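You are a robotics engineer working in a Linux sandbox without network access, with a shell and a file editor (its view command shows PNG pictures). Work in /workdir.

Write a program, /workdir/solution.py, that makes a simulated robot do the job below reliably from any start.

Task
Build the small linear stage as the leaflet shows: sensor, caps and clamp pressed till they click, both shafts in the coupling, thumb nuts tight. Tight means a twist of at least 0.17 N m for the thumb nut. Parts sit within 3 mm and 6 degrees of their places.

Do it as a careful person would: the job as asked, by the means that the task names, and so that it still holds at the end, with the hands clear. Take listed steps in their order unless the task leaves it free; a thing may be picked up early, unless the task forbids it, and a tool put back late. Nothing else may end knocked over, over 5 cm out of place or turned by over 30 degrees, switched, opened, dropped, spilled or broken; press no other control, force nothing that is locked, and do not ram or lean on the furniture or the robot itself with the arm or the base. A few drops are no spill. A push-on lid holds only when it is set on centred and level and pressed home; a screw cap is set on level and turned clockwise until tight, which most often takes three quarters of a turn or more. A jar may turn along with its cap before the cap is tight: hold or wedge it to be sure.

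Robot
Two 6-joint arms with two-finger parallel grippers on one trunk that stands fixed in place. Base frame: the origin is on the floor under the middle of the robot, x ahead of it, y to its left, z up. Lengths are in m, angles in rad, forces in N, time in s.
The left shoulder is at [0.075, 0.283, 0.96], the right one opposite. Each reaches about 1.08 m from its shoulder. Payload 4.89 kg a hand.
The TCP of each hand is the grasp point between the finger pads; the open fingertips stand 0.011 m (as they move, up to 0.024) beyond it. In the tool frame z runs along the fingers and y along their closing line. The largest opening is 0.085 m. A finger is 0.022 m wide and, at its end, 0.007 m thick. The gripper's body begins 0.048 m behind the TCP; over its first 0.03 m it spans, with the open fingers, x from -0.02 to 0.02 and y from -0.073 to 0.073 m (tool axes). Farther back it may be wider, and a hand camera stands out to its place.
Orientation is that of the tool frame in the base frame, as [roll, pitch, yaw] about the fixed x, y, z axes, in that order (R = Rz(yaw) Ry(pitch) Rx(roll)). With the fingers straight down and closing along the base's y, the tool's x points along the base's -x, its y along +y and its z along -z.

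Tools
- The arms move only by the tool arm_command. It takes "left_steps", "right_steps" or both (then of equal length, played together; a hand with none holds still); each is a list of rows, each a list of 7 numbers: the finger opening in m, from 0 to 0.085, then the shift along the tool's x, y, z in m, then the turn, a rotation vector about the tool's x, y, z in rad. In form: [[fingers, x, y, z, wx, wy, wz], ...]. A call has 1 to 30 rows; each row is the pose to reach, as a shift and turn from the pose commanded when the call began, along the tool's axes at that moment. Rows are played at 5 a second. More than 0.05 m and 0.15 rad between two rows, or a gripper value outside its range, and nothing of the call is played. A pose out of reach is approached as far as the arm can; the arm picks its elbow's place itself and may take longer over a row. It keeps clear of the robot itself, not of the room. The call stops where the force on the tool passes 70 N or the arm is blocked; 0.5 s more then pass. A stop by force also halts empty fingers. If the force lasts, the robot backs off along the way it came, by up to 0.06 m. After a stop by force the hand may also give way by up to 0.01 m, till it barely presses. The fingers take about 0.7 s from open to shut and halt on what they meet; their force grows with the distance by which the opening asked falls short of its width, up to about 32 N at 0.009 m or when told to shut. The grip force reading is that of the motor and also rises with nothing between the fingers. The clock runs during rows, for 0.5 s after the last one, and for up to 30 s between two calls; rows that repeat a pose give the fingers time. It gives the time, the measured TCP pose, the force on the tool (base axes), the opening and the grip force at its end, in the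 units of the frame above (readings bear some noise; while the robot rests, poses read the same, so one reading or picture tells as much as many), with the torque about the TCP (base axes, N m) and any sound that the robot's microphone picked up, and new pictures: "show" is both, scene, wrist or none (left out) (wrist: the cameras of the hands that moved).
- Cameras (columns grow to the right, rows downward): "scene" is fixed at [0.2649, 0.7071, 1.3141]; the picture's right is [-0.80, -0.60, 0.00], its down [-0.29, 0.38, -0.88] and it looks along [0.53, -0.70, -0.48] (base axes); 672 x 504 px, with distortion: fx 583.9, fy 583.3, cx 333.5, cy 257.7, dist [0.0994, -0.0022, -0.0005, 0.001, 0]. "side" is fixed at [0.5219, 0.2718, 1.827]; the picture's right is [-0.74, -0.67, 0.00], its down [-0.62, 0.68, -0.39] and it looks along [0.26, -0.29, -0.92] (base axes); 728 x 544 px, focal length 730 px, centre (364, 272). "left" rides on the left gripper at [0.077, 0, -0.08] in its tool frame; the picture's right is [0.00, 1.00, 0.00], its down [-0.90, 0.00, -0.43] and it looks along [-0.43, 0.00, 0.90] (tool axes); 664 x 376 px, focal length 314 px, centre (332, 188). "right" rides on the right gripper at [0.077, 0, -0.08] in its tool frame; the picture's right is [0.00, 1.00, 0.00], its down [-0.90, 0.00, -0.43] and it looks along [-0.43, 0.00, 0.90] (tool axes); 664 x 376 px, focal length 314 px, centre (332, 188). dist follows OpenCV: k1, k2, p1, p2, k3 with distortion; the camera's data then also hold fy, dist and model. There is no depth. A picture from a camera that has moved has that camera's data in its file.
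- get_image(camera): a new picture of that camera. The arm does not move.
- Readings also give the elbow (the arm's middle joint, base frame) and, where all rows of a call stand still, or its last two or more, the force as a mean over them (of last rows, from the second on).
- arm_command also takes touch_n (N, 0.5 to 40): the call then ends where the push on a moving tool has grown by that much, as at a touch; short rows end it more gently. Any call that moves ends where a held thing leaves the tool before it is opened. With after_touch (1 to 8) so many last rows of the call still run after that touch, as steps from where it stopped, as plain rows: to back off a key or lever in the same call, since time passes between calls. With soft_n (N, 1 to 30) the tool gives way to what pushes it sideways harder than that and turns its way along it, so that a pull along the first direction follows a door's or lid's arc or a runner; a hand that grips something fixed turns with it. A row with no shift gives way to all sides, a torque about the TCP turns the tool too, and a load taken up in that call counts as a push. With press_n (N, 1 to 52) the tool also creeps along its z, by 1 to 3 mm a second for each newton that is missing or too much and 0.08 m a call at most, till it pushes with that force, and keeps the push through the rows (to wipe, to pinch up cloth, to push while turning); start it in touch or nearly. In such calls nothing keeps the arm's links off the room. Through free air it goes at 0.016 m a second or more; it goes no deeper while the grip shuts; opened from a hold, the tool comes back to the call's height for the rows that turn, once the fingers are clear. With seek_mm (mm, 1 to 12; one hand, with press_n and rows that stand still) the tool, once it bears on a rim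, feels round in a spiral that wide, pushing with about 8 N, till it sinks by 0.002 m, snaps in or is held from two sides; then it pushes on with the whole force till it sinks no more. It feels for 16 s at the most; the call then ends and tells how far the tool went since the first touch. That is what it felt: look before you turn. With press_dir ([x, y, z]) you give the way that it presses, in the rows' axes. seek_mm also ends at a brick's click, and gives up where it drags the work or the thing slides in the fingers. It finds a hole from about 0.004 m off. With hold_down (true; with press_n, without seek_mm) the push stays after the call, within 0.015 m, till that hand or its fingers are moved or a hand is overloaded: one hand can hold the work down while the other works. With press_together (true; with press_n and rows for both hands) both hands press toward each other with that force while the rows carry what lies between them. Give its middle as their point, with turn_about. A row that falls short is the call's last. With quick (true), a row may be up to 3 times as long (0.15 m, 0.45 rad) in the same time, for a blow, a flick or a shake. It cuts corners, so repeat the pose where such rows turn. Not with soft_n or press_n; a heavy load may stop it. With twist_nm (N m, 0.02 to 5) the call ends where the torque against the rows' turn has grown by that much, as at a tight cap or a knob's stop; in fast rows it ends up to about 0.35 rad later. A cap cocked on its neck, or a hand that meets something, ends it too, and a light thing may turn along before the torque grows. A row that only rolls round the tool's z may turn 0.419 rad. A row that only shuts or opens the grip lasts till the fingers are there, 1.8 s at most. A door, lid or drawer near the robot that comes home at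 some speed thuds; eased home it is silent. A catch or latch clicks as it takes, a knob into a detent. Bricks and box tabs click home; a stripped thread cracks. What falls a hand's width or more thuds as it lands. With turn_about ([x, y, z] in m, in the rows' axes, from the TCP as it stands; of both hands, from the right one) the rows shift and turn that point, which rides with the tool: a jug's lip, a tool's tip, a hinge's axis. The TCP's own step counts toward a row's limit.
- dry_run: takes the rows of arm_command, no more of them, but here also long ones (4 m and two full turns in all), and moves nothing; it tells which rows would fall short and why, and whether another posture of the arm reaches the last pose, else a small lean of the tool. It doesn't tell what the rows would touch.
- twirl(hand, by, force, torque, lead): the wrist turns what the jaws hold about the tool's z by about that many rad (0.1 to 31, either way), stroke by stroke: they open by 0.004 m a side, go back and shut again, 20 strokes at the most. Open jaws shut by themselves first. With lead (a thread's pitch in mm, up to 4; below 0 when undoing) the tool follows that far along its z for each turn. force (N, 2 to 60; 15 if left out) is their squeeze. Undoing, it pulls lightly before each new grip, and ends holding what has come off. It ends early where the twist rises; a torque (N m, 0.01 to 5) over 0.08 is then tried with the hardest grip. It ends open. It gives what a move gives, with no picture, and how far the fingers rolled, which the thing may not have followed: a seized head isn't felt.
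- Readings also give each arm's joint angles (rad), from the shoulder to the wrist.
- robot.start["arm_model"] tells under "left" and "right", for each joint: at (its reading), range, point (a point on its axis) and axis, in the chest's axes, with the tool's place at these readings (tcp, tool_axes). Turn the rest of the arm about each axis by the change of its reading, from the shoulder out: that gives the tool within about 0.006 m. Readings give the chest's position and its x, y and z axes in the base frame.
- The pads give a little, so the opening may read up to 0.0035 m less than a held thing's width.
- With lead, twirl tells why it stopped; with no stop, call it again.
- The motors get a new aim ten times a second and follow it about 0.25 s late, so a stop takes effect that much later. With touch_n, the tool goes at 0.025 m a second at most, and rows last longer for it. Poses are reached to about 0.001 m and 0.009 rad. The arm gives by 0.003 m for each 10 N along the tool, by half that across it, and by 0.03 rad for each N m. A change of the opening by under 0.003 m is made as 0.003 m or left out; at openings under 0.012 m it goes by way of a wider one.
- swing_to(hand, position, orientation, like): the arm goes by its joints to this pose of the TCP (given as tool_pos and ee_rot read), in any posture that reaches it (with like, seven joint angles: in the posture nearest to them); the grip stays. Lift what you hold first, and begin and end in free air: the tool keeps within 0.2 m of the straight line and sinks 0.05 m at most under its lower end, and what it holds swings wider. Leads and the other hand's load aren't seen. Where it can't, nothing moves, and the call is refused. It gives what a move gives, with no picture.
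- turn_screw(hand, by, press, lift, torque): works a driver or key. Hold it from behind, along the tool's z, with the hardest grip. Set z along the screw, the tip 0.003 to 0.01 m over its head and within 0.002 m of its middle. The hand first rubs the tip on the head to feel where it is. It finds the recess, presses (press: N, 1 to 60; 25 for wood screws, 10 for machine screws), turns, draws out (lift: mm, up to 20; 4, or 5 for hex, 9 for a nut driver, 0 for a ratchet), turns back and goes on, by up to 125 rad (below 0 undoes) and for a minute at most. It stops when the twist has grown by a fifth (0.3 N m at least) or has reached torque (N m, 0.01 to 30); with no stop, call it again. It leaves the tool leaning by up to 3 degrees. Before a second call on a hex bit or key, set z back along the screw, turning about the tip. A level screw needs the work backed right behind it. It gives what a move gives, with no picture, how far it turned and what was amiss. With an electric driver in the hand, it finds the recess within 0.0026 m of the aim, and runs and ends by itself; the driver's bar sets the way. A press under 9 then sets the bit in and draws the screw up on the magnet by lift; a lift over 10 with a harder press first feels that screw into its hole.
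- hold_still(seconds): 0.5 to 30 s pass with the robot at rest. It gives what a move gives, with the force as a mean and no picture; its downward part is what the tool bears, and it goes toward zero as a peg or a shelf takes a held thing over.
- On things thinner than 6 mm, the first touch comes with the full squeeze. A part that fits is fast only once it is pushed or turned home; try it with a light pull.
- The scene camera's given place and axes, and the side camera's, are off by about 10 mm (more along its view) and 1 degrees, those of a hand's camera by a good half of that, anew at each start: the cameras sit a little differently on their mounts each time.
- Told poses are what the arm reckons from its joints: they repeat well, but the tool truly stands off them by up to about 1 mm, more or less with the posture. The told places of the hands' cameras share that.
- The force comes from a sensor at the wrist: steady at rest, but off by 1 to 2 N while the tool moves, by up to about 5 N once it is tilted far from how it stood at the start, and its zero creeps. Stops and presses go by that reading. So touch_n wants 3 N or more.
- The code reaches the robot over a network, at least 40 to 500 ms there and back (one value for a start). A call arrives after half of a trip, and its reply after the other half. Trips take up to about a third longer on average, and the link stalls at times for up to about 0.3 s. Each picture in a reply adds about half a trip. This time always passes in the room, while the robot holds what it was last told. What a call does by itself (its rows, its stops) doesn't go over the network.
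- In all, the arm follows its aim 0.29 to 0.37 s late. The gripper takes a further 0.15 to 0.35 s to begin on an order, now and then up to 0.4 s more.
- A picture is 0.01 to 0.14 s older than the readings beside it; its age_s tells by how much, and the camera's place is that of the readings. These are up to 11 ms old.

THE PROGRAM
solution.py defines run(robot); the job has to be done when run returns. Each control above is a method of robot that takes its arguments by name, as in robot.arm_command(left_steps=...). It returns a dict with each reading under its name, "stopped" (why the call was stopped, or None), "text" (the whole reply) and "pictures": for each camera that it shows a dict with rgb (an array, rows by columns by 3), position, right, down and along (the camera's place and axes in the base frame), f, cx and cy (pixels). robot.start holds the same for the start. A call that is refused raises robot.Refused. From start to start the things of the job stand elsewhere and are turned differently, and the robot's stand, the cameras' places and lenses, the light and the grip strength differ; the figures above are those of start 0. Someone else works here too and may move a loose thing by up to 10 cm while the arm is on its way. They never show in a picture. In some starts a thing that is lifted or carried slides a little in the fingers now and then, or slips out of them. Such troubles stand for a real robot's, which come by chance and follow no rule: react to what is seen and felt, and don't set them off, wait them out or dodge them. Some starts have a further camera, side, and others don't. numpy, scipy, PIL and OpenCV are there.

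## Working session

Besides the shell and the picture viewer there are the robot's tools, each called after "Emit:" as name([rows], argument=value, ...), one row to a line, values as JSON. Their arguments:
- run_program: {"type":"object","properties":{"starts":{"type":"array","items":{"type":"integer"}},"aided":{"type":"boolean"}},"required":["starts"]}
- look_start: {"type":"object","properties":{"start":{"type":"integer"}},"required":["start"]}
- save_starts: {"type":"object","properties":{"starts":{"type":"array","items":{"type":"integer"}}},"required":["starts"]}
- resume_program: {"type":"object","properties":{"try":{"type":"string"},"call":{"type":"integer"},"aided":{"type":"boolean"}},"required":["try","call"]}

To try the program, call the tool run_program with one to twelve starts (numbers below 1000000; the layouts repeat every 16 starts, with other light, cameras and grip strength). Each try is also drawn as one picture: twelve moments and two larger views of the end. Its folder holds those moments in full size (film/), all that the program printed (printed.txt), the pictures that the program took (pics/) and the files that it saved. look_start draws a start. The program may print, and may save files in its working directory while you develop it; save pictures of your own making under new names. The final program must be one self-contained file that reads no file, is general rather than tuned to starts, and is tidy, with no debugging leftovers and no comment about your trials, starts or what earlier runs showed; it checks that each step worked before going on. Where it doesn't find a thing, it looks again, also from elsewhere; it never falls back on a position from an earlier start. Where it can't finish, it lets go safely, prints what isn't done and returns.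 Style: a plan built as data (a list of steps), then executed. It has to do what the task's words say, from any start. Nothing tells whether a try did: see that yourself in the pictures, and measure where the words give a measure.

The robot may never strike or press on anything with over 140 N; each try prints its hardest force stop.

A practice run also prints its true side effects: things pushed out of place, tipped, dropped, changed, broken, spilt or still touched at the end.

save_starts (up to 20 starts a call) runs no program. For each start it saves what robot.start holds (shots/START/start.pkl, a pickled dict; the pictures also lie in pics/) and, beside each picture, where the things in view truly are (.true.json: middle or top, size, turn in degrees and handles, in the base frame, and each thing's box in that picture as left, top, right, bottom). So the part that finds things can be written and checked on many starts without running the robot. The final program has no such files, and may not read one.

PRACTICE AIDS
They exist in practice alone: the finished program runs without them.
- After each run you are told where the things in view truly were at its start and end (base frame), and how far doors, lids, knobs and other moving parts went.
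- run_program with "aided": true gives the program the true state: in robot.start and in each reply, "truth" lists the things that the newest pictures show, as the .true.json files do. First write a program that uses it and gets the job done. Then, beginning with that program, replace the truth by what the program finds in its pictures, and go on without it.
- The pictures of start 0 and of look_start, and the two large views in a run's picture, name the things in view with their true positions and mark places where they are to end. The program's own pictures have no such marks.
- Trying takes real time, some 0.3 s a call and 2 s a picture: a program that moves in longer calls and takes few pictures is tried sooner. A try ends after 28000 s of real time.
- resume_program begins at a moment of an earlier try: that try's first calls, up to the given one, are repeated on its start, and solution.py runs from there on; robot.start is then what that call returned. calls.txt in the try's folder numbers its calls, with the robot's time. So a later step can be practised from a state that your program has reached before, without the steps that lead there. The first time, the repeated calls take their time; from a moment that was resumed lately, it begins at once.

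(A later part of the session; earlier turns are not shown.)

```bash
cd /workdir && wc -l dev/src/*.py && cat dev/src/00_head.py dev/src/10_solids.py dev/src/15_models.py dev/src/17_kinds.py
```

```text
   90 dev/src/00_head.py
  141 dev/src/10_solids.py
  103 dev/src/15_models.py
  113 dev/src/17_kinds.py
  117 dev/src/20_view.py
  280 dev/src/25_fit.py
  152 dev/src/30_arm.py
  198 dev/src/40_cell.py
  264 dev/src/50_grasp.py
  352 dev/src/60_steps.py
 1810 total
"""Builds the small linear stage of the leaflet with two arms and their hand cameras.

Every part is modelled as a few convex prisms. The models are fitted to the edges in the hand
cameras' pictures: on the table, in the fingers and, as a check, in place on the bed. PLAN, at the
end of the file, lists the leaflet's steps; run() carries them out.

Shapes are drawn in mm; everything else is in m, rad, N and s. Poses are 4 x 4 matrices.
"""
from contextlib import suppress
from copy import copy
from dataclasses import dataclass, replace
from functools import cached_property, lru_cache
from itertools import islice, product
from operator import itemgetter
from typing import NamedTuple

import cv2
import numpy as np
from scipy.ndimage import gaussian_filter
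from scipy.spatial.transform import Rotation

MM = 0.001
DEG = np.pi / 180
QUARTER = 90 * DEG
TABLE_Z = 0.74
X, Y, Z = np.eye(3)
first_of = itemgetter(0)


class Trouble(Exception):
    """Something did not go as it should; the step may be tried again."""


# ---------------------------------------------------------------- poses

def pose(place=(0, 0, 0), turn=(0, 0, 0)):
    """The pose with this place and this rotation vector."""
    out = np.eye(4)
    out[:3, :3] = cv2.Rodrigues(np.array(turn, float))[0]
    out[:3, 3] = place
    return out


def inverse(frame):
    out = np.eye(4)
    out[:3, :3] = frame[:3, :3].T
    out[:3, 3] = -frame[:3, 3] @ frame[:3, :3]
    return out


def carry(frame, points):
    """Points of a frame in that frame's parent."""
    return np.asarray(points) @ frame[:3, :3].T + frame[:3, 3]


def shifted(frame, shift):
    """A pose moved along its parent's axes."""
    out = frame.copy()
    out[:3, 3] += shift
    return out


def turn_of(frame):
    return Rotation.from_matrix(frame[:3, :3]).as_rotvec()


def nudged(place, change):
    """A pose shifted, and turned about its own origin, in its parent's axes."""
    return pose(place[:3, 3] + change[:3], change[3:]) @ shifted(place, -place[:3, 3])


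def gap(a, b):
    """The distance and the angle between two poses."""
    cosine = (np.sum(a[:3, :3] * b[:3, :3]) - 1) / 2
    return np.linalg.norm(a[:3, 3] - b[:3, 3]), np.arccos(np.clip(cosine, -1, 1))


DOWN = pose(turn=np.pi * Y)
SIDEWAYS = [carry(pose(turn=angle * DEG * Z), -X) for angle in sorted(range(-150, 181, 30), key=abs)]


def downward(place, yaw=0.0, lean=(0.0, 0.0, 0.0)):
    """A tool pose with the fingers down. At yaw 0 the camera looks away from the robot."""
    return pose(place, yaw * Z) @ pose(turn=lean) @ DOWN


def unit(vectors):
    return vectors / (np.linalg.norm(vectors, axis=-1, keepdims=True) + 1e-12)


# ---------------------------------------------------------------- solids

TABLE, GREY, BLACK, RED, BLUE, ORANGE, GOLD, WOOD, STEEL, UNSEEN = range(10)
COLOURS = np.array([[94, 120, 106], [125, 125, 125], [28, 28, 28], [115, 36, 32], [43, 73, 135], [176, 84, 32],
                    [135, 105, 28], [150, 112, 65], [110, 110, 110]], float)


class Prism:
    """A convex outline drawn out along an axis; the outline runs anticlockwise in the next two axes."""

    def __init__(self, colour, axis, outline, low, high):
        outline = np.array(outline, float) * MM
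        count = len(outline)
        order = np.argsort([(axis + 1) % 3, (axis + 2) % 3, axis])
        below, above = (np.c_[outline, np.full(count, end * MM)][:, order] for end in (low, high))
        along = np.eye(3)[axis]
        sides = unit(np.cross(np.roll(below, -1, 0) - below, along))
        side = np.arange(count)
        self.colour = colour
        self.corners = np.r_[below, above]
        self.normals = np.r_[sides, [-along, along]]
        self.offsets = np.r_[np.sum(sides * below, 1), -low * MM, high * MM]
        self.starts = np.r_[below, above, below]
        self.ends = np.r_[np.roll(below, -1, 0), np.roll(above, -1, 0), above]
        self.flanks = self.normals[np.c_[np.tile(side, 3), np.r_[[count] * count, [count + 1] * count, np.roll(side, 1)]]]
        self.smooth = np.sum(self.flanks[:, 0] * self.flanks[:, 1], 1) > 0.6

    def moved(self, frame):
        """This prism in the frame's parent."""
        out, turn = copy(self), frame[:3, :3].T
        out.corners, out.starts, out.ends = (carry(frame, points) for points in (self.corners, self.starts, self.ends))
        out.normals, out.flanks = self.normals @ turn, self.flanks @ turn
        out.offsets = self.offsets + out.normals @ frame[:3, 3]
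        return out


def box(colour, x, y, z):
    (x0, x1), (y0, y1) = sorted(x), sorted(y)
    return Prism(colour, 2, [(x0, y0), (x1, y0), (x1, y1), (x0, y1)], *z)


def rod(colour, axis, centre, radius, span):
    count = 24 if radius > 6 else 12
    angles = np.arange(count) * 2 * np.pi / count
    radius = radius * 2 / (1 + np.cos(np.pi / count))
    return Prism(colour, axis, np.array(centre) + radius * np.c_[np.cos(angles), np.sin(angles)], *span)


def both(half):
    return -half, half


class Shape:
    """A union of prisms that rays can be cast at."""

    def __init__(self, *prisms):
        self.prisms = prisms
        for name in ("corners", "normals", "offsets", "starts", "ends", "flanks", "smooth"):
            setattr(self, name, np.concatenate([getattr(prism, name) for prism in prisms]))
        counts = [len(prism.offsets) for prism in prisms]
        self.first = np.cumsum([0] + counts[:-1])
        self.owner = np.repeat(np.arange(len(prisms)), counts)
        self.colours = np.array([prism.colour for prism in prisms])
        self.low, self.high = self.corners.min(0), self.corners.max(0)
        self.radius = np.linalg.norm(self.corners, axis=1).max()

    def cast(self, eye, rays):
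        """For each ray: how many of its lengths away it hits (inf if not), the colour and the normal there."""
        reach, colour, normal = np.full(len(rays), np.inf), np.full(len(rays), TABLE), np.zeros((len(rays), 3))
        ends = (np.array([self.low, self.high]) - eye)[:, None] / np.where(rays == 0, 1e-12, rays)
        near = np.flatnonzero(ends.min(0).max(1) <= ends.max(0).min(1))
        if len(near):
            slope = (rays[near] @ self.normals.T).astype(np.float32)
            slope[slope == 0] = 1e-12
            t = (self.offsets - self.normals @ eye).astype(np.float32) / slope
            entries = np.where(slope < 0, t, -np.inf)
            enter = np.maximum.reduceat(entries, self.first, axis=1)
            leave = np.minimum.reduceat(np.where(slope > 0, t, np.inf), self.first, axis=1)
            enter[(enter > leave) | (enter < 0)] = np.inf
            prism = enter.argmin(1)
            face = np.where(self.owner == prism[:, None], entries, -np.inf).argmax(1)
            hit = np.isfinite(enter.min(1))
            reach[near] = enter.min(1)
            colour[near[hit]], normal[near[hit]] = self.colours[prism[hit]], self.normals[face[hit]]
        return reach, colour, normal

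    def distances(self, points):
        """A lower bound on each point's distance from each prism; below 0 inside it."""
        return np.maximum.reduceat(points @ self.normals.T - self.offsets, self.first, axis=1)

    def distance(self, points):
        return self.distances(points).min(1)

    def skin(self, random, count):
        """So many points just under the surface, and their colours."""
        points = random.uniform(self.low, self.high, (40 * count, 3))
        points = points[abs(self.distance(points) + MM) < MM][:count]
        return points, self.colours[self.distances(points).argmin(1)]

    def along_edges(self, edges, counts):
        """So many points on each of these edges, and the edges' directions there."""
        counts = np.ceil(counts).astype(int)
        edge = np.repeat(edges, counts)
        share = (np.arange(len(edge)) - np.repeat(np.cumsum(counts) - counts, counts) + 0.5) / np.repeat(counts, counts)
        run = self.ends[edge] - self.starts[edge]
        return self.starts[edge] + share[:, None] * run, unit(run)

    @cached_property
    def cloud(self):
        """Points all over the shape's edges."""
        lengths = np.linalg.norm(self.ends - self.starts, axis=1)
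        points = np.r_[self.corners, self.along_edges(np.arange(len(lengths)), lengths / (7 * MM))[0]]
        return points[np.unique(np.round(points / (2 * MM)), axis=0, return_index=True)[1]]

    def outline(self, eye, focal, spacing):
        """Points about every few pixels on the edges seen from eye: place, direction, colours left and right."""
        facing = np.einsum("eki,ei->ek", self.flanks, eye - self.starts) > 0
        shown = np.flatnonzero(np.where(self.smooth, facing[:, 0] != facing[:, 1], facing.any(1)))
        angle = np.linalg.norm(unit(self.starts[shown] - eye) - unit(self.ends[shown] - eye), axis=1)
        points, runs = self.along_edges(shown, angle * focal / spacing)
        rays = points - eye
        depth = np.linalg.norm(rays, axis=1)
        aside = unit(np.cross(rays, runs)) * (depth / focal)[:, None] * 0.7
        reach, colour, normal = (np.split(a, 3) for a in self.cast(eye, np.r_[rays, rays - aside, rays + aside]))
        crease = np.sum(normal[1] * normal[2], 1) < 0.5
        keep = (reach[0] > 1 - 0.25 * MM / depth) & ((colour[1] != colour[2]) | crease)
        return points[keep], runs[keep], colour[1][keep], colour[2][keep]


def touches(first, second, margin):
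    """Whether two (shape, pose) pairs come closer than the margin."""
    if gap(first[1], second[1])[0] > first[0].radius + second[0].radius + margin:
        return False
    for (shape, place), (other, other_place) in ((first, second), (second, first)):
        points = carry(inverse(place) @ other_place, other.cloud)
        points = points[np.all((points > shape.low - margin) & (points < shape.high + margin), axis=1)]
        if len(points) and shape.distance(points).min() < margin:
            return True
    return False


# ---------------------------------------------------------------- the parts' shapes

SIDES = (-1, 1)
BLOCKS_X, POSTS_X, SOCKET = (-37, 159), -111, (121, -27)


def bed_shape():
    """The bed, about the middle of its underside, with x pointing away from the motor."""
    prisms = [box(GREY, both(171), both(37.8), (0, 19.8)), box(GREY, (-25, 147), both(6), (19, 28)),
              box(BLACK, (-170.5, -82), both(18), (19, 24.7))]
    x, y = SOCKET
    for s in SIDES:
        prisms += [box(BLACK, both(171.1), (s * 16.7, s * 21.4), (15, 20)),
                   box(BLACK, (POSTS_X - 7, POSTS_X + 7), (s * 21.5, s * 30), (19, 67)),
                   rod(STEEL, 2, (POSTS_X, s * 26.25), 2.4, (67, 75.6)),
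                   box(BLACK, (x + s * 7.5, x + s * 10.5), (y - 9.5, y + 9.5), (19, 28)),
                   box(BLACK, (x - 10.5, x + 10.5), (y + s * 6.5, y + s * 9.5), (19, 28))]
    for x in BLOCKS_X:
        prisms.append(box(BLACK, (x - 8, x + 8), both(21), (19, 41.8)))
        for s in SIDES:
            prisms += [box(BLACK, (x - 8, x + 8), (s * 4.2, s * 21), (41, 50.4)),
                       rod(STEEL, 2, (x, s * 14), 2.4, (50, 59))]
    return Shape(*prisms)


def carriage_shape():
    prisms = [box(RED, both(25), both(28), (7, 13.8))]
    for s in SIDES:
        prisms += [box(RED, both(25), (s * 6.5, s * 28), (0, 8)), box(RED, both(25), (s * 11.3, s * 28), (13, 37)),
                   rod(STEEL, 2, (s * 18, s * 20), 2.9, (37, 52.5))]
        prisms += [box(RED, (end * 12, end * 25), (s * 5.7, s * 12), (13, 36)) for end in SIDES]
    return Shape(*prisms)


def motor_shape():
    """The motor, about the middle of its body, with x along its shaft."""
    outline = [(21, -17), (21, 17), (17, 21), (-17, 21), (-21, 17), (-21, -17), (-17, -21), (17, -21)]
    bands = ((BLACK, -34, -18), (GREY, -18, -10), (BLACK, -10, 25), (GREY, 25, 34))
    return Shape(*[Prism(colour, 0, outline, *span) for colour, *span in bands], rod(STEEL, 0, (0, 0), 4, (34, 50)))


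def bar_shape(colour, half_length, hole):
    return Shape(box(colour, both(7.9), both(half_length), both(7.85)),
                 *[rod(BLACK, 2, (0, s * hole), 2.75, both(7.9)) for s in SIDES])


BED = bed_shape()
CARRIAGE = carriage_shape()
MOTOR = motor_shape()
CAP = bar_shape(BLUE, 20.75, 14)
CLAMP = bar_shape(ORANGE, 30, 26.25)
SENSOR = Shape(box(GOLD, both(6.8), both(5.8), (-14.9, 14.6)), rod(BLACK, 2, (0, 0), 3.35, (14, 14.65)))
SCREW = Shape(box(GOLD, both(9.9), both(10.8), both(10.8)), rod(STEEL, 0, (0, 0), 4.8, (-82.5, 96.5)),
              rod(STEEL, 0, (0, 0), 4, (-119, 113)))
COUPLING = Shape(rod(GOLD, 0, (0, 0), 11, both(14.75)), rod(BLACK, 0, (0, 0), 4.2, both(14.8)))
PLATE = Shape(box(BLACK, both(45), both(29), both(5)), *[rod(STEEL, 2, (s * 18, s * 20), 3.3, both(5.05)) for s in SIDES])
NUT = Shape(rod(GOLD, 2, (0, 0), 10.8, (-3, 8.7)), rod(GOLD, 2, (0, 0), 7, (-9, 0)),
            rod(BLACK, 2, (0, 0), 3.15, (-9.05, 8.75)))
REST = Shape(box(WOOD, both(95), both(55), (0, 6)))
LEAFLET = Shape(Prism(GREY, 0, [(-96, 0), (-86, 0), (47, 261), (39, 265)], *both(210)),
                box(GREY, both(210), both(96), (0, 3)))

OPEN = 0.085


def tip(opening):
    """How far the fingertips stand beyond the TCP at this opening."""
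    return np.sqrt(0.0566 ** 2 - (opening / 2 - 0.0064) ** 2) - 0.0326


def pad_prisms(width):
    """The two finger pads in the tool's frame, this many mm apart."""
    end, inner = tip(width * MM) / MM, width / 2 + 0.3
    corner = [(end - 5 + 5 * np.sin(angle), 6 + 5 * np.cos(angle)) for angle in np.arange(4) * 30 * DEG]
    outline = [(end - 37.5, -11), *[(z, -x) for z, x in corner], *corner[::-1], (end - 37.5, 11)]
    return [Prism(colour, 1, outline, *sorted((s * (inner + low), s * (inner + high))))
            for s in SIDES for colour, low, high in ((BLACK, 0, 1.5), (GREY, 1.5, 6.65))]


@lru_cache(maxsize=None)
def gripper_shape(width):
    """The gripper with its camera and wrist in the tool's frame, open by this many mm."""
    end, inner = tip(width * MM) / MM, width / 2
    prisms = pad_prisms(width) + [box(BLACK, both(32), both(38), (-100, -62)), rod(BLACK, 2, (0, 0), 44, (-270, -90)),
                                  box(BLACK, (35, 108), both(26), (-125, -68))]
    links = ((8, [(inner + 6, end - 18), (inner + 6, end - 50), (inner + 20, end - 40), (inner + 13, end - 19)]),
             (14, [(inner + 1, end - 37), (inner + 1, end - 52), (inner + 31, end - 57), (inner + 30, end - 46),
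                   (inner + 16, end - 36)]),
             (14, [(inner + 18, end - 52), (20, -90), (66, -92), (68, -68), (inner + 30, end - 48)]),
             (19.5, [(inner + 1, end - 41), (6, -77), (17, -83), (inner + 13, end - 47), (inner + 9, end - 39)]))
    for s, (half, outline) in product(SIDES, links):
        hull = cv2.convexHull(np.float32(outline) * np.float32([s, 1]))[:, 0]
        prisms.append(Prism(BLACK, 0, hull, *both(half)))
    return Shape(*prisms)


def gripper(opening):
    return gripper_shape(round(min(opening, OPEN) / MM))


PADS = Shape(*pad_prisms(OPEN / MM))


# ---------------------------------------------------------------- kinds of things

SPARE_OPENING = 12 * MM
UPRIGHT = (0, 0, 0)


def turns(axis, count):
    return [pose(turn=2 * np.pi * k / count * axis) for k in range(count)]


def combined(first, second):
    return [a @ b for a in first for b in second]


@dataclass(eq=False)
class Grasp:
    """The tool's pose in a part's frame, the part's width there, and whether it can be fitted when held so.

    Where the pads are askew to the part's faces, the part takes up more than its width, by slack.
    """
    tool: np.ndarray
    width: float
    fits: bool
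    cost: float
    slack: float = 0.0

    @property
    def opening(self):
        return min(self.width + self.slack + SPARE_OPENING, OPEN)

    def askew(self, cant, skew):
        """This grasp turned about the fingertips: canted about the tool's x and skewed about its z."""
        end = pose((tip(self.width) - 4 * MM) * Z)
        deeper = pose(max(self.width / 2 * abs(np.sin(cant)) - 2.5 * MM, 0) * Z)
        angle = np.hypot(cant, skew)
        return Grasp(self.tool @ end @ pose(turn=(cant, 0, skew)) @ inverse(end) @ deeper, self.width, False,
                     self.cost + 5 * angle, (self.width + 0.02 * np.sin(angle)) / np.cos(angle) - self.width)


def pinches(width, depth, yaws, x=0, y=0, z=0, fits=True, cost=0.0):
    """The grasps, at every lean, with the fingertips about depth beyond the point (x, y, z); mm and degrees."""
    point, ahead = np.array([x, y, z]) * MM, depth * MM - tip(width * MM)
    return [Grasp(downward(point, yaw * DEG, lean * DEG * Y) @ pose((ahead - less * MM) * Z), width * MM, fits,
                  cost + 0.06 * less)
            for yaw, lean, less in product(yaws, range(-180, 180, 15), (0, 1.5, 3))]


@dataclass(eq=False)
class Kind:
    """A shape, the turns that leave it the same, its grasps, and the turns that lay it on its other sides.

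    floor is the height of its place on the parts rest, and plain the score that a clear view of it exceeds.
    A two-faced part looks much the same upside down, but fits only the right way up.
    """
    name: str
    shape: Shape
    symmetries: list
    grasps: list = ()
    tumbles: tuple = ()
    floor: float = 0.0
    plain: float = 0.7
    two_faced: bool = False

    def resting(self, turn=UPRIGHT, floor=0.0):
        """The pose in which the shape, turned so, lies at the origin of a floor this high over the table."""
        turned = pose(turn=turn)
        return shifted(turned, (TABLE_Z + floor - carry(turned, self.shape.corners)[:, 2].min()) * Z)

    def gap(self, a, b):
        """The distance and the angle between two poses of this shape."""
        return min((gap(a, b @ symmetry) for symmetry in self.symmetries), key=lambda both_gaps: both_gaps[1])


@dataclass(eq=False)
class Thing:
    """A thing with its pose, while it is loose and that is known, or with its pose on the bed once it is fitted."""
    kind: Kind
    place: np.ndarray = None
    seat: np.ndarray = None
    fell: bool = False

    @property
    def body(self):
        return self.kind.shape, self.place


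ALONG, ACROSS = (0, 180), (90, -90)
BED_GRASPS = sum([pinches(76, 4, ALONG, x=x, z=10, cost=abs(x) / 500) for x in (-158, -64, -12, 0, 115, 136)]
                 + [pinches(16, 4, ACROSS, x=x, y=14 * s, z=34, cost=1 + abs(x) / 500) for x in BLOCKS_X for s in SIDES], [])
KINDS = {kind.name: kind for kind in (
    Kind("bed", BED, turns(Z, 1), BED_GRASPS, plain=0.58),
    Kind("leaflet", LEAFLET, turns(Z, 1)),
    Kind("rest", REST, turns(Z, 2)),
    Kind("carriage", CARRIAGE, turns(Z, 2), pinches(50, 8, ACROSS, z=24) + pinches(56, 8, ALONG, z=24),
         (QUARTER * X, QUARTER * Y)),
    Kind("motor", MOTOR, turns(X, 4), pinches(42, 10, ALONG, x=-20) + pinches(42, -1, ALONG, fits=False, cost=0.5),
         (-QUARTER * Y,)),
    Kind("plate", PLATE, turns(Z, 2), pinches(58, 3.5, ALONG) + pinches(58, -1, ALONG, fits=False, cost=0.3),
         (QUARTER * Y, 2 * QUARTER * Y), floor=16 * MM, two_faced=True),
    Kind("screw", SCREW, turns(X, 4), pinches(10, 8, (0,), x=41) + pinches(10, 8, (180,), x=-41), plain=0.5),
    Kind("clamp", CLAMP, turns(Z, 2), pinches(16, 5, ACROSS) + pinches(60, 0, ALONG, fits=False, cost=0.3),
         (QUARTER * Y, QUARTER * X, 2 * QUARTER * Y), two_faced=True),
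    Kind("cap", CAP, turns(Z, 2), pinches(16, 5, ACROSS) + pinches(42, 0, ALONG, fits=False, cost=0.3),
         (QUARTER * Y, QUARTER * X, 2 * QUARTER * Y), two_faced=True),
    Kind("coupling", COUPLING, combined(turns(X, 24), turns(Z, 2)),
         pinches(21, 4.5, ALONG) + pinches(30, 4.5, ACROSS, fits=False), (QUARTER * Y,), floor=5.5 * MM, plain=0.58),
    Kind("nut", NUT, turns(Z, 24), pinches(22, 6, (0,), z=3) + pinches(22, 5, (0,), z=-1, fits=False, cost=0.3),
         (QUARTER * Y, 2 * QUARTER * Y)),
    Kind("sensor", SENSOR, turns(Z, 2), pinches(14, 6, ACROSS, z=7) + pinches(12, 6, ALONG, z=7)
         + pinches(14, 1, ACROSS, fits=False, cost=0.3) + pinches(12, 1, ALONG, fits=False, cost=0.3),
         (QUARTER * X, QUARTER * Y, 2 * QUARTER * X)))}
```

```bash
cd /workdir && cat dev/src/20_view.py dev/src/25_fit.py
```

```text
# ---------------------------------------------------------------- pictures

NEUTRAL = GREY, BLACK, STEEL
LIKENESS = np.eye(UNSEEN + 1, dtype=np.float32)
LIKENESS[[GREY, BLACK, RED, ORANGE, GOLD], [BLACK, GREY, BLACK, WOOD, WOOD]] = 0.3, 0.3, 0.6, 0.3, 0.4
LIKENESS[[WOOD, WOOD, STEEL, STEEL, STEEL], [GOLD, BLACK, GREY, BLACK, TABLE]] = 0.5, 0.6, 1, 1, 0.5


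def classify(image):
    """Each pixel's colour class."""
    hue, saturation, value = cv2.split(cv2.cvtColor(cv2.GaussianBlur(image, (0, 0), 0.8), cv2.COLOR_RGB2HSV))
    hue = (hue + 60) % 360 - 60
    vivid = (saturation > 0.36) & (saturation * value > 15)
    green = (saturation > 0.13) & (abs(hue - 145) < 45) & (value > 45)
    return np.select([vivid & (hue < 13), vivid & (hue < 27), vivid & (hue + 40 * saturation < 60),
                      vivid & (hue < 75), vivid & (hue > 190), green, value < 58],
                     [RED, ORANGE, WOOD, GOLD, BLUE, TABLE, BLACK], GREY)


class View:
    """A hand camera's picture, balanced on the table's colour, with the tool's pose when it was taken."""

    def __init__(self, hand, picture, tool, opening):
        self.hand, self.tool, self.opening = hand, tool, opening
        self.focal = picture["f"]
        self.centre = np.array([picture["cx"], picture["cy"]]) - 0.5
        self.size = np.array(picture["rgb"].shape[1::-1])
        image = picture["rgb"].astype(np.float32)
        self.image = image * np.float32(COLOURS[TABLE] / self.table_colour(image))
        self.classes = classify(self.image)

    def table_colour(self, image):
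        """The commonest greenish colour, which the hand remembers for pictures that show little of the table."""
        patches = cv2.resize(image, None, fx=1 / 8, fy=1 / 8, interpolation=cv2.INTER_AREA).reshape(-1, 3) + 0.1
        tints = patches[:, ::2] / patches[:, 1:2]
        if self.hand.table_colour is None:
            table = (tints.mean(1) < 0.9) & (tints.max(1) < 0.98) & (patches[:, 1] > 45)
        else:
            table = np.abs(tints - self.hand.table_colour[::2] / self.hand.table_colour[1]).max(1) < 0.05
        if table.mean() > 0.03:
            self.hand.table_colour = np.median(patches[table], 0)
        return COLOURS[TABLE] if self.hand.table_colour is None else self.hand.table_colour

    @property
    def camera(self):
        return self.tool @ self.hand.mount

    def pixels(self, points):
        """Where points of the camera's frame lie in the picture."""
        return points[..., :2] / np.maximum(points[..., 2:], 1e-3) * self.focal + self.centre

    def inside(self, pixels, margin=0):
        return np.all((pixels >= margin) & (pixels <= self.size - 1 - margin), axis=-1)

    def render(self, bodies, pixels):
        """The depth and colour that these (shape, pose) pairs would show at the pixels."""
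        rays = np.c_[(pixels - self.centre) / self.focal, np.ones(len(pixels))]
        depth, colour = np.full(len(rays), np.inf), np.full(len(rays), TABLE)
        for shape, place in bodies:
            camera = inverse(place) @ self.camera
            reach, tint, _ = shape.cast(camera[:3, 3], rays @ camera[:3, :3].T)
            colour = np.where(reach < depth, tint, colour)
            depth = np.minimum(reach, depth)
        return depth, colour

    @property
    def fingers(self):
        return gripper(self.opening), self.tool

    @cached_property
    def open_classes(self):
        """The colour classes, with the fingers and the picture's rim marked as unseen."""
        grid = np.stack(np.meshgrid(*[np.arange(2, size, 4) for size in self.size]), -1)
        hidden = np.isfinite(self.render([self.fingers], grid.reshape(-1, 2))[0]).reshape(grid.shape[:2])
        hidden = cv2.resize(cv2.dilate(np.uint8(hidden), None), self.size, interpolation=cv2.INTER_NEAREST)
        return np.pad(np.where(hidden, UNSEEN, self.classes)[1:-1, 1:-1], 1, constant_values=UNSEEN).astype(np.uint8)

    def classes_at(self, places, offsets=np.zeros((1, 3))):
        """The colour class seen at each of the places plus each of the offsets, both in the base's axes."""
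        lens = np.array([[self.focal, 0, self.centre[0] + 0.5], [0, self.focal, self.centre[1] + 0.5], [0, 0, 1]])
        matrix = lens @ self.camera[:3, :3].T
        x, y, z = np.float32(matrix @ (places - self.camera[:3, 3]).T)[:, :, None] + np.float32(matrix @ offsets.T)[:, None]
        column, row = (np.clip(value / np.maximum(z, 1e-3), 0, size - 1).astype(np.int32)
                       for value, size in zip((x, y), self.size))
        return self.open_classes[row, column]


def sample(image, pixels):
    """The image's values at a table of pixel places."""
    return cv2.remap(image, pixels.astype(np.float32), None, cv2.INTER_LINEAR, borderMode=cv2.BORDER_REPLICATE)


def find_edges(view, pixels, normals, left, right, reach):
    """How far along each normal the step from one colour to the other lies, and how plain it is (0 to 1)."""
    steps = np.arange(-reach - 1.5, reach + 1.6, 0.5)
    lines = pixels[:, None] + steps[:, None] * normals[:, None]
    along = (normals[:, ::-1] * [1, -1])[:, None]
    profile = sum(sample(view.image, lines + k * along) for k in (-1, 0, 1)) / 3
    slope = (profile[:, 4:] - profile[:, :-4] + 2 * (profile[:, 3:-1] - profile[:, 1:-3])) / 4
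    tinted = ~(np.isin(left, NEUTRAL) & np.isin(right, NEUTRAL))
    shiny = np.maximum(left, right) == STEEL
    slope = np.where((shiny & tinted)[:, None, None], 2.5 * (slope - slope.mean(2, keepdims=True)), slope)
    wanted = COLOURS[right] - COLOURS[left]
    wanted = unit(wanted - 0.9 * tinted[:, None] * wanted.mean(1, keepdims=True))
    strength = np.linalg.norm(slope, axis=2)
    either_way = (left == right) | shiny & ~tinted
    agreement = np.maximum(np.einsum("nsc,nc->ns", slope, wanted), 0.3 * strength * either_way[:, None])
    places = steps[3:-3]
    peak = (strength[:, 1:-1] >= strength[:, :-2]) & (strength[:, 1:-1] > strength[:, 2:])
    merit = peak * np.maximum(agreement[:, 1:-1], 0)
    best = (merit * np.exp(-0.7 * (places / reach) ** 2)).argmax(1)
    rows = np.arange(len(best))
    before, top, after = (strength[rows, best + k] for k in range(3))
    offsets = places[best] + 0.25 * np.clip((after - before) / np.maximum(2 * top - before - after, 1e-6), -1, 1)
    return offsets, np.clip((merit[rows, best] - 1.5) / 6, 0, 1)


# ---------------------------------------------------------------- fitting shapes to pictures

ON_TABLE = np.array([0.02, 0.02, 0.0004, 0.002, 0.002, 0.5])
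ANY_WAY = np.repeat([0.01, 0.3], 3)
VOXEL = 2.5 * MM


class Outline:
    """The edges of a shape that a view shows, given the other bodies that may hide them."""

    def __init__(self, view, shape, place, others):
        self.view = view
        self.points, self.runs, self.left, self.right = shape.outline((inverse(place) @ view.camera)[:3, 3], view.focal, 3)
        points, pixels, normals = self.project(place)
        shown = view.inside(pixels, 4) & (points[:, 2] > 0.03)
        for colours, side in ((self.left, -2), (self.right, 2)):
            depth, behind = view.render(others, pixels + side * normals)
            shown &= depth > points[:, 2] - 3 * MM
            np.copyto(colours, behind, where=colours == TABLE)
        self.share = shown.mean() if len(shown) else 0.0
        self.points, self.runs, self.left, self.right = (a[shown] for a in (self.points, self.runs, self.left, self.right))

    def project(self, place):
        seen = inverse(self.view.camera) @ place
        points = carry(seen, self.points)
        pixels = self.view.pixels(points)
        along = unit(self.view.pixels(carry(seen, self.points + 0.1 * MM * self.runs)) - pixels)
        return points, pixels, along[:, ::-1] * [-1, 1]

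    def measure(self, place, reach):
        """How the points' pixels change with the shape's pose and with the camera's, their errors and weights."""
        points, pixels, normals = self.project(place)
        errors, weights = find_edges(self.view, pixels, normals, self.left, self.right, reach)
        slope = np.c_[normals, -np.sum(normals * points[:, :2], 1) / points[:, 2]] * self.view.focal / points[:, 2:]
        based = slope @ self.view.camera[:3, :3].T
        by_place = np.c_[based, np.cross(self.points @ place[:3, :3].T, based)]
        return by_place, -np.c_[slope, np.cross(points, slope)], errors, weights


def robust_step(slopes, errors, weights, stiffness, strain, reach):
    """The change that best explains the errors, heedless of outliers, against a spring that is already strained."""
    change = np.zeros(len(strain))
    for scale in np.array([1, 0.6, 0.4, 0.3]) * reach:
        weighted = slopes.T * (weights / (1 + ((errors - slopes @ change) / scale) ** 2))
        change = np.linalg.solve(weighted @ slopes + stiffness, weighted @ errors - stiffness @ strain)
    return change


def outlines(views, shape, place, others):
    found = (Outline(view, shape, place, [view.fingers, *others]) for view in views)
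    return [outline for outline in found if len(outline.points) > 5]


def fit(shape, place, views, others, spread=ON_TABLE, axes=np.eye(3), reach=6):
    """The pose near this one that fits the views best. spread is its doubt along and about the axes."""
    axes = np.kron(np.eye(2), axes)
    stiffness, strain = axes / spread ** 2 @ axes.T, np.zeros(6)
    for reaches in ((reach, reach, (reach + 2) // 2), (3, 2, 2)):
        edges = outlines(views, shape, place, others)
        for span in reaches if edges else ():
            slopes, _, errors, weights = map(np.concatenate, zip(*[edge.measure(place, span) for edge in edges]))
            change = robust_step(slopes, errors, weights, stiffness, strain, span)
            place, strain = nudged(place, change), strain + change
    return place


def judge(shape, place, views, others, enough=0.25):
    """How well the views bear out the shape at this pose, from 0 to 1; less if they do not show enough of it."""
    scores, shares = [], []
    for edge in outlines(views, shape, place, others):
        view, pixels = edge.view, edge.project(place)[1]
        *_, errors, weights = edge.measure(place, 3)
        expected = np.where(edge.left != edge.right, 1, 0.2)
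        sharp = np.average(np.minimum(2 * weights, 1) * np.exp(-errors ** 2 / 2), weights=expected)
        step = int(np.sqrt(np.prod(np.ptp(pixels, axis=0)) / 1500)) + 1
        spans = [np.arange(int(low), int(high) + 1, step) for low, high in zip(pixels.min(0), pixels.max(0))]
        grid = np.stack(np.meshgrid(*spans), -1).reshape(-1, 2)
        depth, colour = view.render([(shape, place)], grid)
        shown = depth < view.render([view.fingers, *others], grid)[0]
        alike = LIKENESS[colour, view.classes[grid[:, 1], grid[:, 0]]][shown].sum() / max(shown.sum(), 1)
        scores.append(sharp * alike)
        shares.append(edge.share)
    return np.dot(scores, shares) / max(sum(shares), enough)


def probes(shape, rest):
    """Points in and round a resting shape, about its origin, with the colours that they show from above."""
    random = np.random.default_rng(0)
    corners = shape.corners @ rest[:3, :3].T
    margin = 3 * MM + 0.3 * min(np.ptp(corners[:, 2]), 0.04)
    places = random.uniform(corners.min(0) - 2 * margin, corners.max(0) + 2 * margin, (6000, 3))
    places[:, 2] = corners[:, 2].min() + min(np.ptp(corners[:, 2]) / 2, 0.012)
    (top, colour, _), (bottom, _, _) = (shape.cast(eye @ rest[:3, :3], (places - eye) @ rest[:3, :3]) for eye in (9 * Z, -9 * Z))
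    inner = np.flatnonzero(np.isfinite(top + bottom))
    outer = np.flatnonzero(np.isinf(top) & (abs(shape.distance(places @ rest[:3, :3]) / margin - 1) < 0.3))[:48]
    rim = inner[np.linalg.norm(places[outer, None] - places[inner[:400]], axis=2).argmin(1)]
    top, bottom = (eye + reach[inner] * (places[inner, 2] - eye) for eye, reach in ((9, top), (-9, bottom)))
    places[inner, 2] = top + (bottom - top) * random.random(len(inner)) ** 2
    order = np.c_[inner[-len(outer):], rim, outer].ravel()
    return places[order], colour[order]


def candidates(kind, rest, views, region, others, count):
    """The resting poses within a region (low and high corner) whose colours match the views best."""
    points, colours = probes(kind.shape, rest)
    step = np.clip((kind.shape.high - kind.shape.low).min() / 10, 2.5 * MM, 12 * MM)
    places = np.stack(np.meshgrid(*map(np.arange, *region, (step, step)), rest[2, 3]), -1).reshape(-1, 3)
    middle = points[colours != TABLE].mean(0, keepdims=True) * Z
    seen = np.array([view.classes_at(places, middle)[:, 0] for view in views])
    distances = np.linalg.norm(points[:, :2], axis=1) + (colours == TABLE)
    central = colours[distances < max(np.sort(distances)[6], 9 * MM)]
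    likely = np.isin(seen, central).any(0) & ~(seen == TABLE).any(0)
    places, seen = places[likely], seen[:, likely]
    for view, classes in zip(views, seen):
        ahead = carry(inverse(view.camera), places + middle)
        classes[view.render(others, view.pixels(ahead))[0] < ahead[:, 2]] = UNSEEN
    worth = np.where(colours[:, None] == TABLE, 0.4 * ~np.isin(np.arange(UNSEEN + 1), colours), 0) + LIKENESS[colours]
    worth[:, UNSEEN] = 0

    def scores(chosen, turned):
        total, weight = np.zeros(len(chosen)), np.full(len(chosen), 0.1 * len(turned))
        for view, classes in zip(views, seen):
            shown = classes[chosen] != UNSEEN
            found = view.classes_at(places[chosen[shown]], turned)
            total[shown] += worth[np.arange(len(turned)), found].sum(1)
            weight[shown] += (found != UNSEEN).sum(1)
        return total / weight

    repeats = sum(np.allclose(rest[2, :3] @ symmetry[:3, :3], rest[2, :3]) for symmetry in kind.symmetries)
    found = []
    for yaw in np.arange(0, 2 * np.pi / repeats, min(2 * step / kind.shape.radius, 15 * DEG)):
        turned, chosen = carry(pose(turn=yaw * Z), points), np.arange(len(places))
        for used, kept in ((12, 500), (48, 60), (len(points), 30)):
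            score = scores(chosen, turned[:used])
            best = np.argsort(-score)[:kept]
            chosen, score = chosen[best], score[best]
        found += [(value, index, yaw) for value, index in zip(score, chosen) if value > 0.45]
    distinct = []
    for _, index, yaw in sorted(found, reverse=True):
        place = pose(places[index] * (1, 1, 0), yaw * Z) @ rest
        near = [other for other in distinct if gap(place, other)[0] < 0.01 + 0.2 * kind.shape.radius]
        if len(near) < 4 and all(kind.gap(place, other)[1] > 25 * DEG for other in near):
            distinct.append(place)
        if len(distinct) == count:
            break
    return distinct


def detect(kind, rests, views, region, others):
    """The (score, pose) pairs at which the views may show a thing of this kind, best first."""
    found = []
    for rest in rests:
        for place in candidates(kind, rest, views, region, others, 12):
            if kind.shape.radius > 0.1:
                place = fit(kind.shape, place, views, others, reach=14)
            place = fit(kind.shape, place, views, others)
            if not any(touches((kind.shape, place), other, -2.5 * MM) for other in others):
                found.append((judge(kind.shape, place, views, others), place))
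    found.sort(key=first_of, reverse=True)
    return [best_way_round(kind, found[0][1], views, others)] + found[1:] if found else []


def evidence(colours, points, views, others):
    """How much the views speak for an unknown thing of each of these colours at each of the points."""
    total = np.zeros((len(colours), len(points)), np.float32)
    for view in views:
        ahead, seen = carry(inverse(view.camera), points), view.classes_at(points)[:, 0]
        rows = (np.c_[np.arange(0, view.size[0], 2), np.full(view.size[0] // 2, row)] for row in range(0, view.size[1], 2))
        depth, known = map(np.array, zip(*[view.render(others, row + 0.5) for row in rows]))
        column, row = (np.clip(view.pixels(ahead) + 0.5, 0, view.size - 1) // 2).astype(int).T
        shown = (seen != UNSEEN) & (depth[row, column] > ahead[:, 2])
        total += shown * (LIKENESS[colours][:, seen] * (2 - LIKENESS[known[row, column], seen]) - 1)
    return total


def fallen_candidates(shape, views, region, others):
    """Poses of any tilt and height within a region, found by climbing toward the shape's colours; best first."""
    random = np.random.default_rng(0)
    points, colours = shape.skin(random, 120)
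    colours, layers = np.unique(colours, return_inverse=True)
    low, high = np.r_[region[0], TABLE_Z - VOXEL], np.r_[region[1], TABLE_Z + 0.13]
    grid = np.stack(np.meshgrid(*map(np.arange, low, high, [VOXEL] * 3), indexing="ij"), -1).astype(np.float32)
    worth = evidence(colours, grid.reshape(-1, 3), views, others).reshape(-1, *grid.shape[:3])
    worth[..., 0] = -len(views)
    worth = gaussian_filter(worth, (0, 0.7, 0.7, 0.7))

    def scores(places, turns, used):
        spots = (places[:, None] + np.einsum("nij,pj->npi", turns.as_matrix(), points[:used]) - low) / VOXEL + 0.5
        return worth[(layers[:used, None], *np.clip(spots, 0, np.array(grid.shape[:3]) - 1).astype(int).T)].mean(0)

    chance = np.maximum(worth.reshape(len(colours), -1), 0).astype(float) ** 4 + 1e-12
    anchors = [random.choice(np.flatnonzero(layers == layer), 30000) for layer in range(len(colours))]
    seeds = [random.choice(len(odds), 30000, p=odds / odds.sum()) for odds in chance]
    turns = Rotation.random(30000 * len(colours), random)
    places = grid.reshape(-1, 3)[np.ravel(seeds)] - turns.apply(points[np.ravel(anchors)])
    best = np.argsort(-scores(places, turns, 40))[:200]
    for size in np.geomspace(7 * MM, 0.7 * MM, 40):
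        copies = np.repeat(best, 12)
        change = random.normal(0, size, (len(copies), 6)) * (np.arange(len(copies)) % 12 / 11)[:, None]
        places = places[copies] + change[:, :3]
        turns = turns[copies] * Rotation.from_rotvec(change[:, 3:] / np.sqrt(points.var(0).sum() - points.var(0)))
        score = scores(places, turns, len(points)).reshape(-1, 12)
        best = (12 * np.arange(len(score)) + score.argmax(1))[np.argsort(-score.max(1))]
    return [pose(places[index], turns[index].as_rotvec()) for index in best]


def detect_fallen(kind, views, region, others):
    """The (score, pose) pairs at which views from several sides may show a thing that lies on or against others."""
    def refine(places, count, reach):
        distinct = []
        for place in places:
            if len(distinct) < count and all(np.greater(kind.gap(place, other), (4 * MM, 12 * DEG)).any() for other in distinct):
                distinct.append(place)
        fitted = [fit(kind.shape, place, views, others, ANY_WAY, reach=reach) for place in distinct]
        return sorted(fitted, key=lambda place: -judge(kind.shape, place, views, others))

    best = refine(refine(fallen_candidates(kind.shape, views, region, others), 30, 8), 8, 6)
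    flips = [best[0] @ pose(turn=turn) for turn in Rotation.create_group("O").as_rotvec()]
    return [(judge(kind.shape, place, views, others), place) for place in refine(refine(best[:3] + flips, 30, 6), 3, 4)]


def best_way_round(kind, place, views, others):
    """The (score, pose) that fits best among this pose and its quarter turns about the vertical."""
    ways = []
    for way in (nudged(place, np.r_[0, 0, 0, quarter * QUARTER * Z]) for quarter in range(4)):
        if all(kind.gap(way, other)[1] > 20 * DEG for other in ways):
            ways.append(way)
    fitted = [fit(kind.shape, way, views, others) for way in ways]
    return max(((judge(kind.shape, way, views, others), way) for way in fitted), key=first_of)


def table_top(views):
    """The low and the high corner of the table as the views show it."""
    grid = np.stack(np.meshgrid(np.arange(0.3, 1.5, 0.01), np.arange(-1.1, 1.1, 0.01), TABLE_Z), -1)[:, :, 0]
    green = np.any([view.classes_at(grid.reshape(-1, 3)) == TABLE for view in views], 0).reshape(grid.shape[:2])
    _, patches, sizes, _ = cv2.connectedComponentsWithStats(cv2.morphologyEx(np.uint8(green), cv2.MORPH_OPEN, None))
    top = grid[patches == 1 + sizes[1:, cv2.CC_STAT_AREA].argmax()]
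    return top[:, :2].min(0), top[:, :2].max(0)


# ---------------------------------------------------------------- the hand cameras' true places

def find_pads(hand, views):
    """Shifts the camera's mount to where the open pads' edges show in all of the views."""
    greys = [cv2.GaussianBlur(np.log(view.image.mean(2) + 20), (0, 0), 1.5) for view in views]
    slopes = [np.dstack(np.gradient(grey)[::-1]) for grey in greys]
    points, _, normals = Outline(views[0], PADS, views[0].tool, []).project(views[0].tool)
    points, normals = points[::3], np.float32(normals[::3])
    shifts = np.array(list(product(range(-15, 16), range(-15, 16), range(-28, 29, 2)))) * MM
    pixels = views[0].pixels(points - shifts[:, None])
    score = sum(np.minimum(abs(np.einsum("spc,pc->sp", sample(slope, pixels), normals)), 0.08).sum(1) for slope in slopes)
    hand.mount = hand.mount @ pose(shifts[score.argmax()])


def calibrate(hand, views, things):
    """Fits the camera's mount, and the things' poses with it, to the open pads and the things in the views."""
    spread = np.r_[[0.02] * 3, [0.01] * 3, np.tile(ON_TABLE, len(things))]
    strain = np.zeros(len(spread))
    for reaches in ((5, 4, 3), (3, 2, 2)):
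        edges = [(None, Outline(view, PADS, view.tool, [])) for view in views]
        for index, thing in enumerate(things):
            others = [other.body for other in things if other is not thing]
            edges += [(index, edge) for edge in outlines(views, *thing.body, others)]
        for reach in reaches:
            rows = []
            for index, edge in edges:
                place = edge.view.tool if index is None else things[index].place
                by_place, by_mount, errors, weights = edge.measure(place, reach)
                slopes = np.zeros((len(errors), len(things) + 1, 6))
                slopes[:, 0] = by_mount
                if index is not None:
                    slopes[:, index + 1] = by_place
                rows.append((slopes.reshape(len(errors), -1), errors, weights / (len(views) if index is None else 1)))
            change = robust_step(*map(np.concatenate, zip(*rows)), np.diag(spread ** -2), strain, reach)
            strain += change
            hand.mount = hand.mount @ pose(change[:3], change[3:6])
            for thing, part in zip(things, change[6:].reshape(-1, 6)):
                thing.place = nudged(thing.place, part)
```

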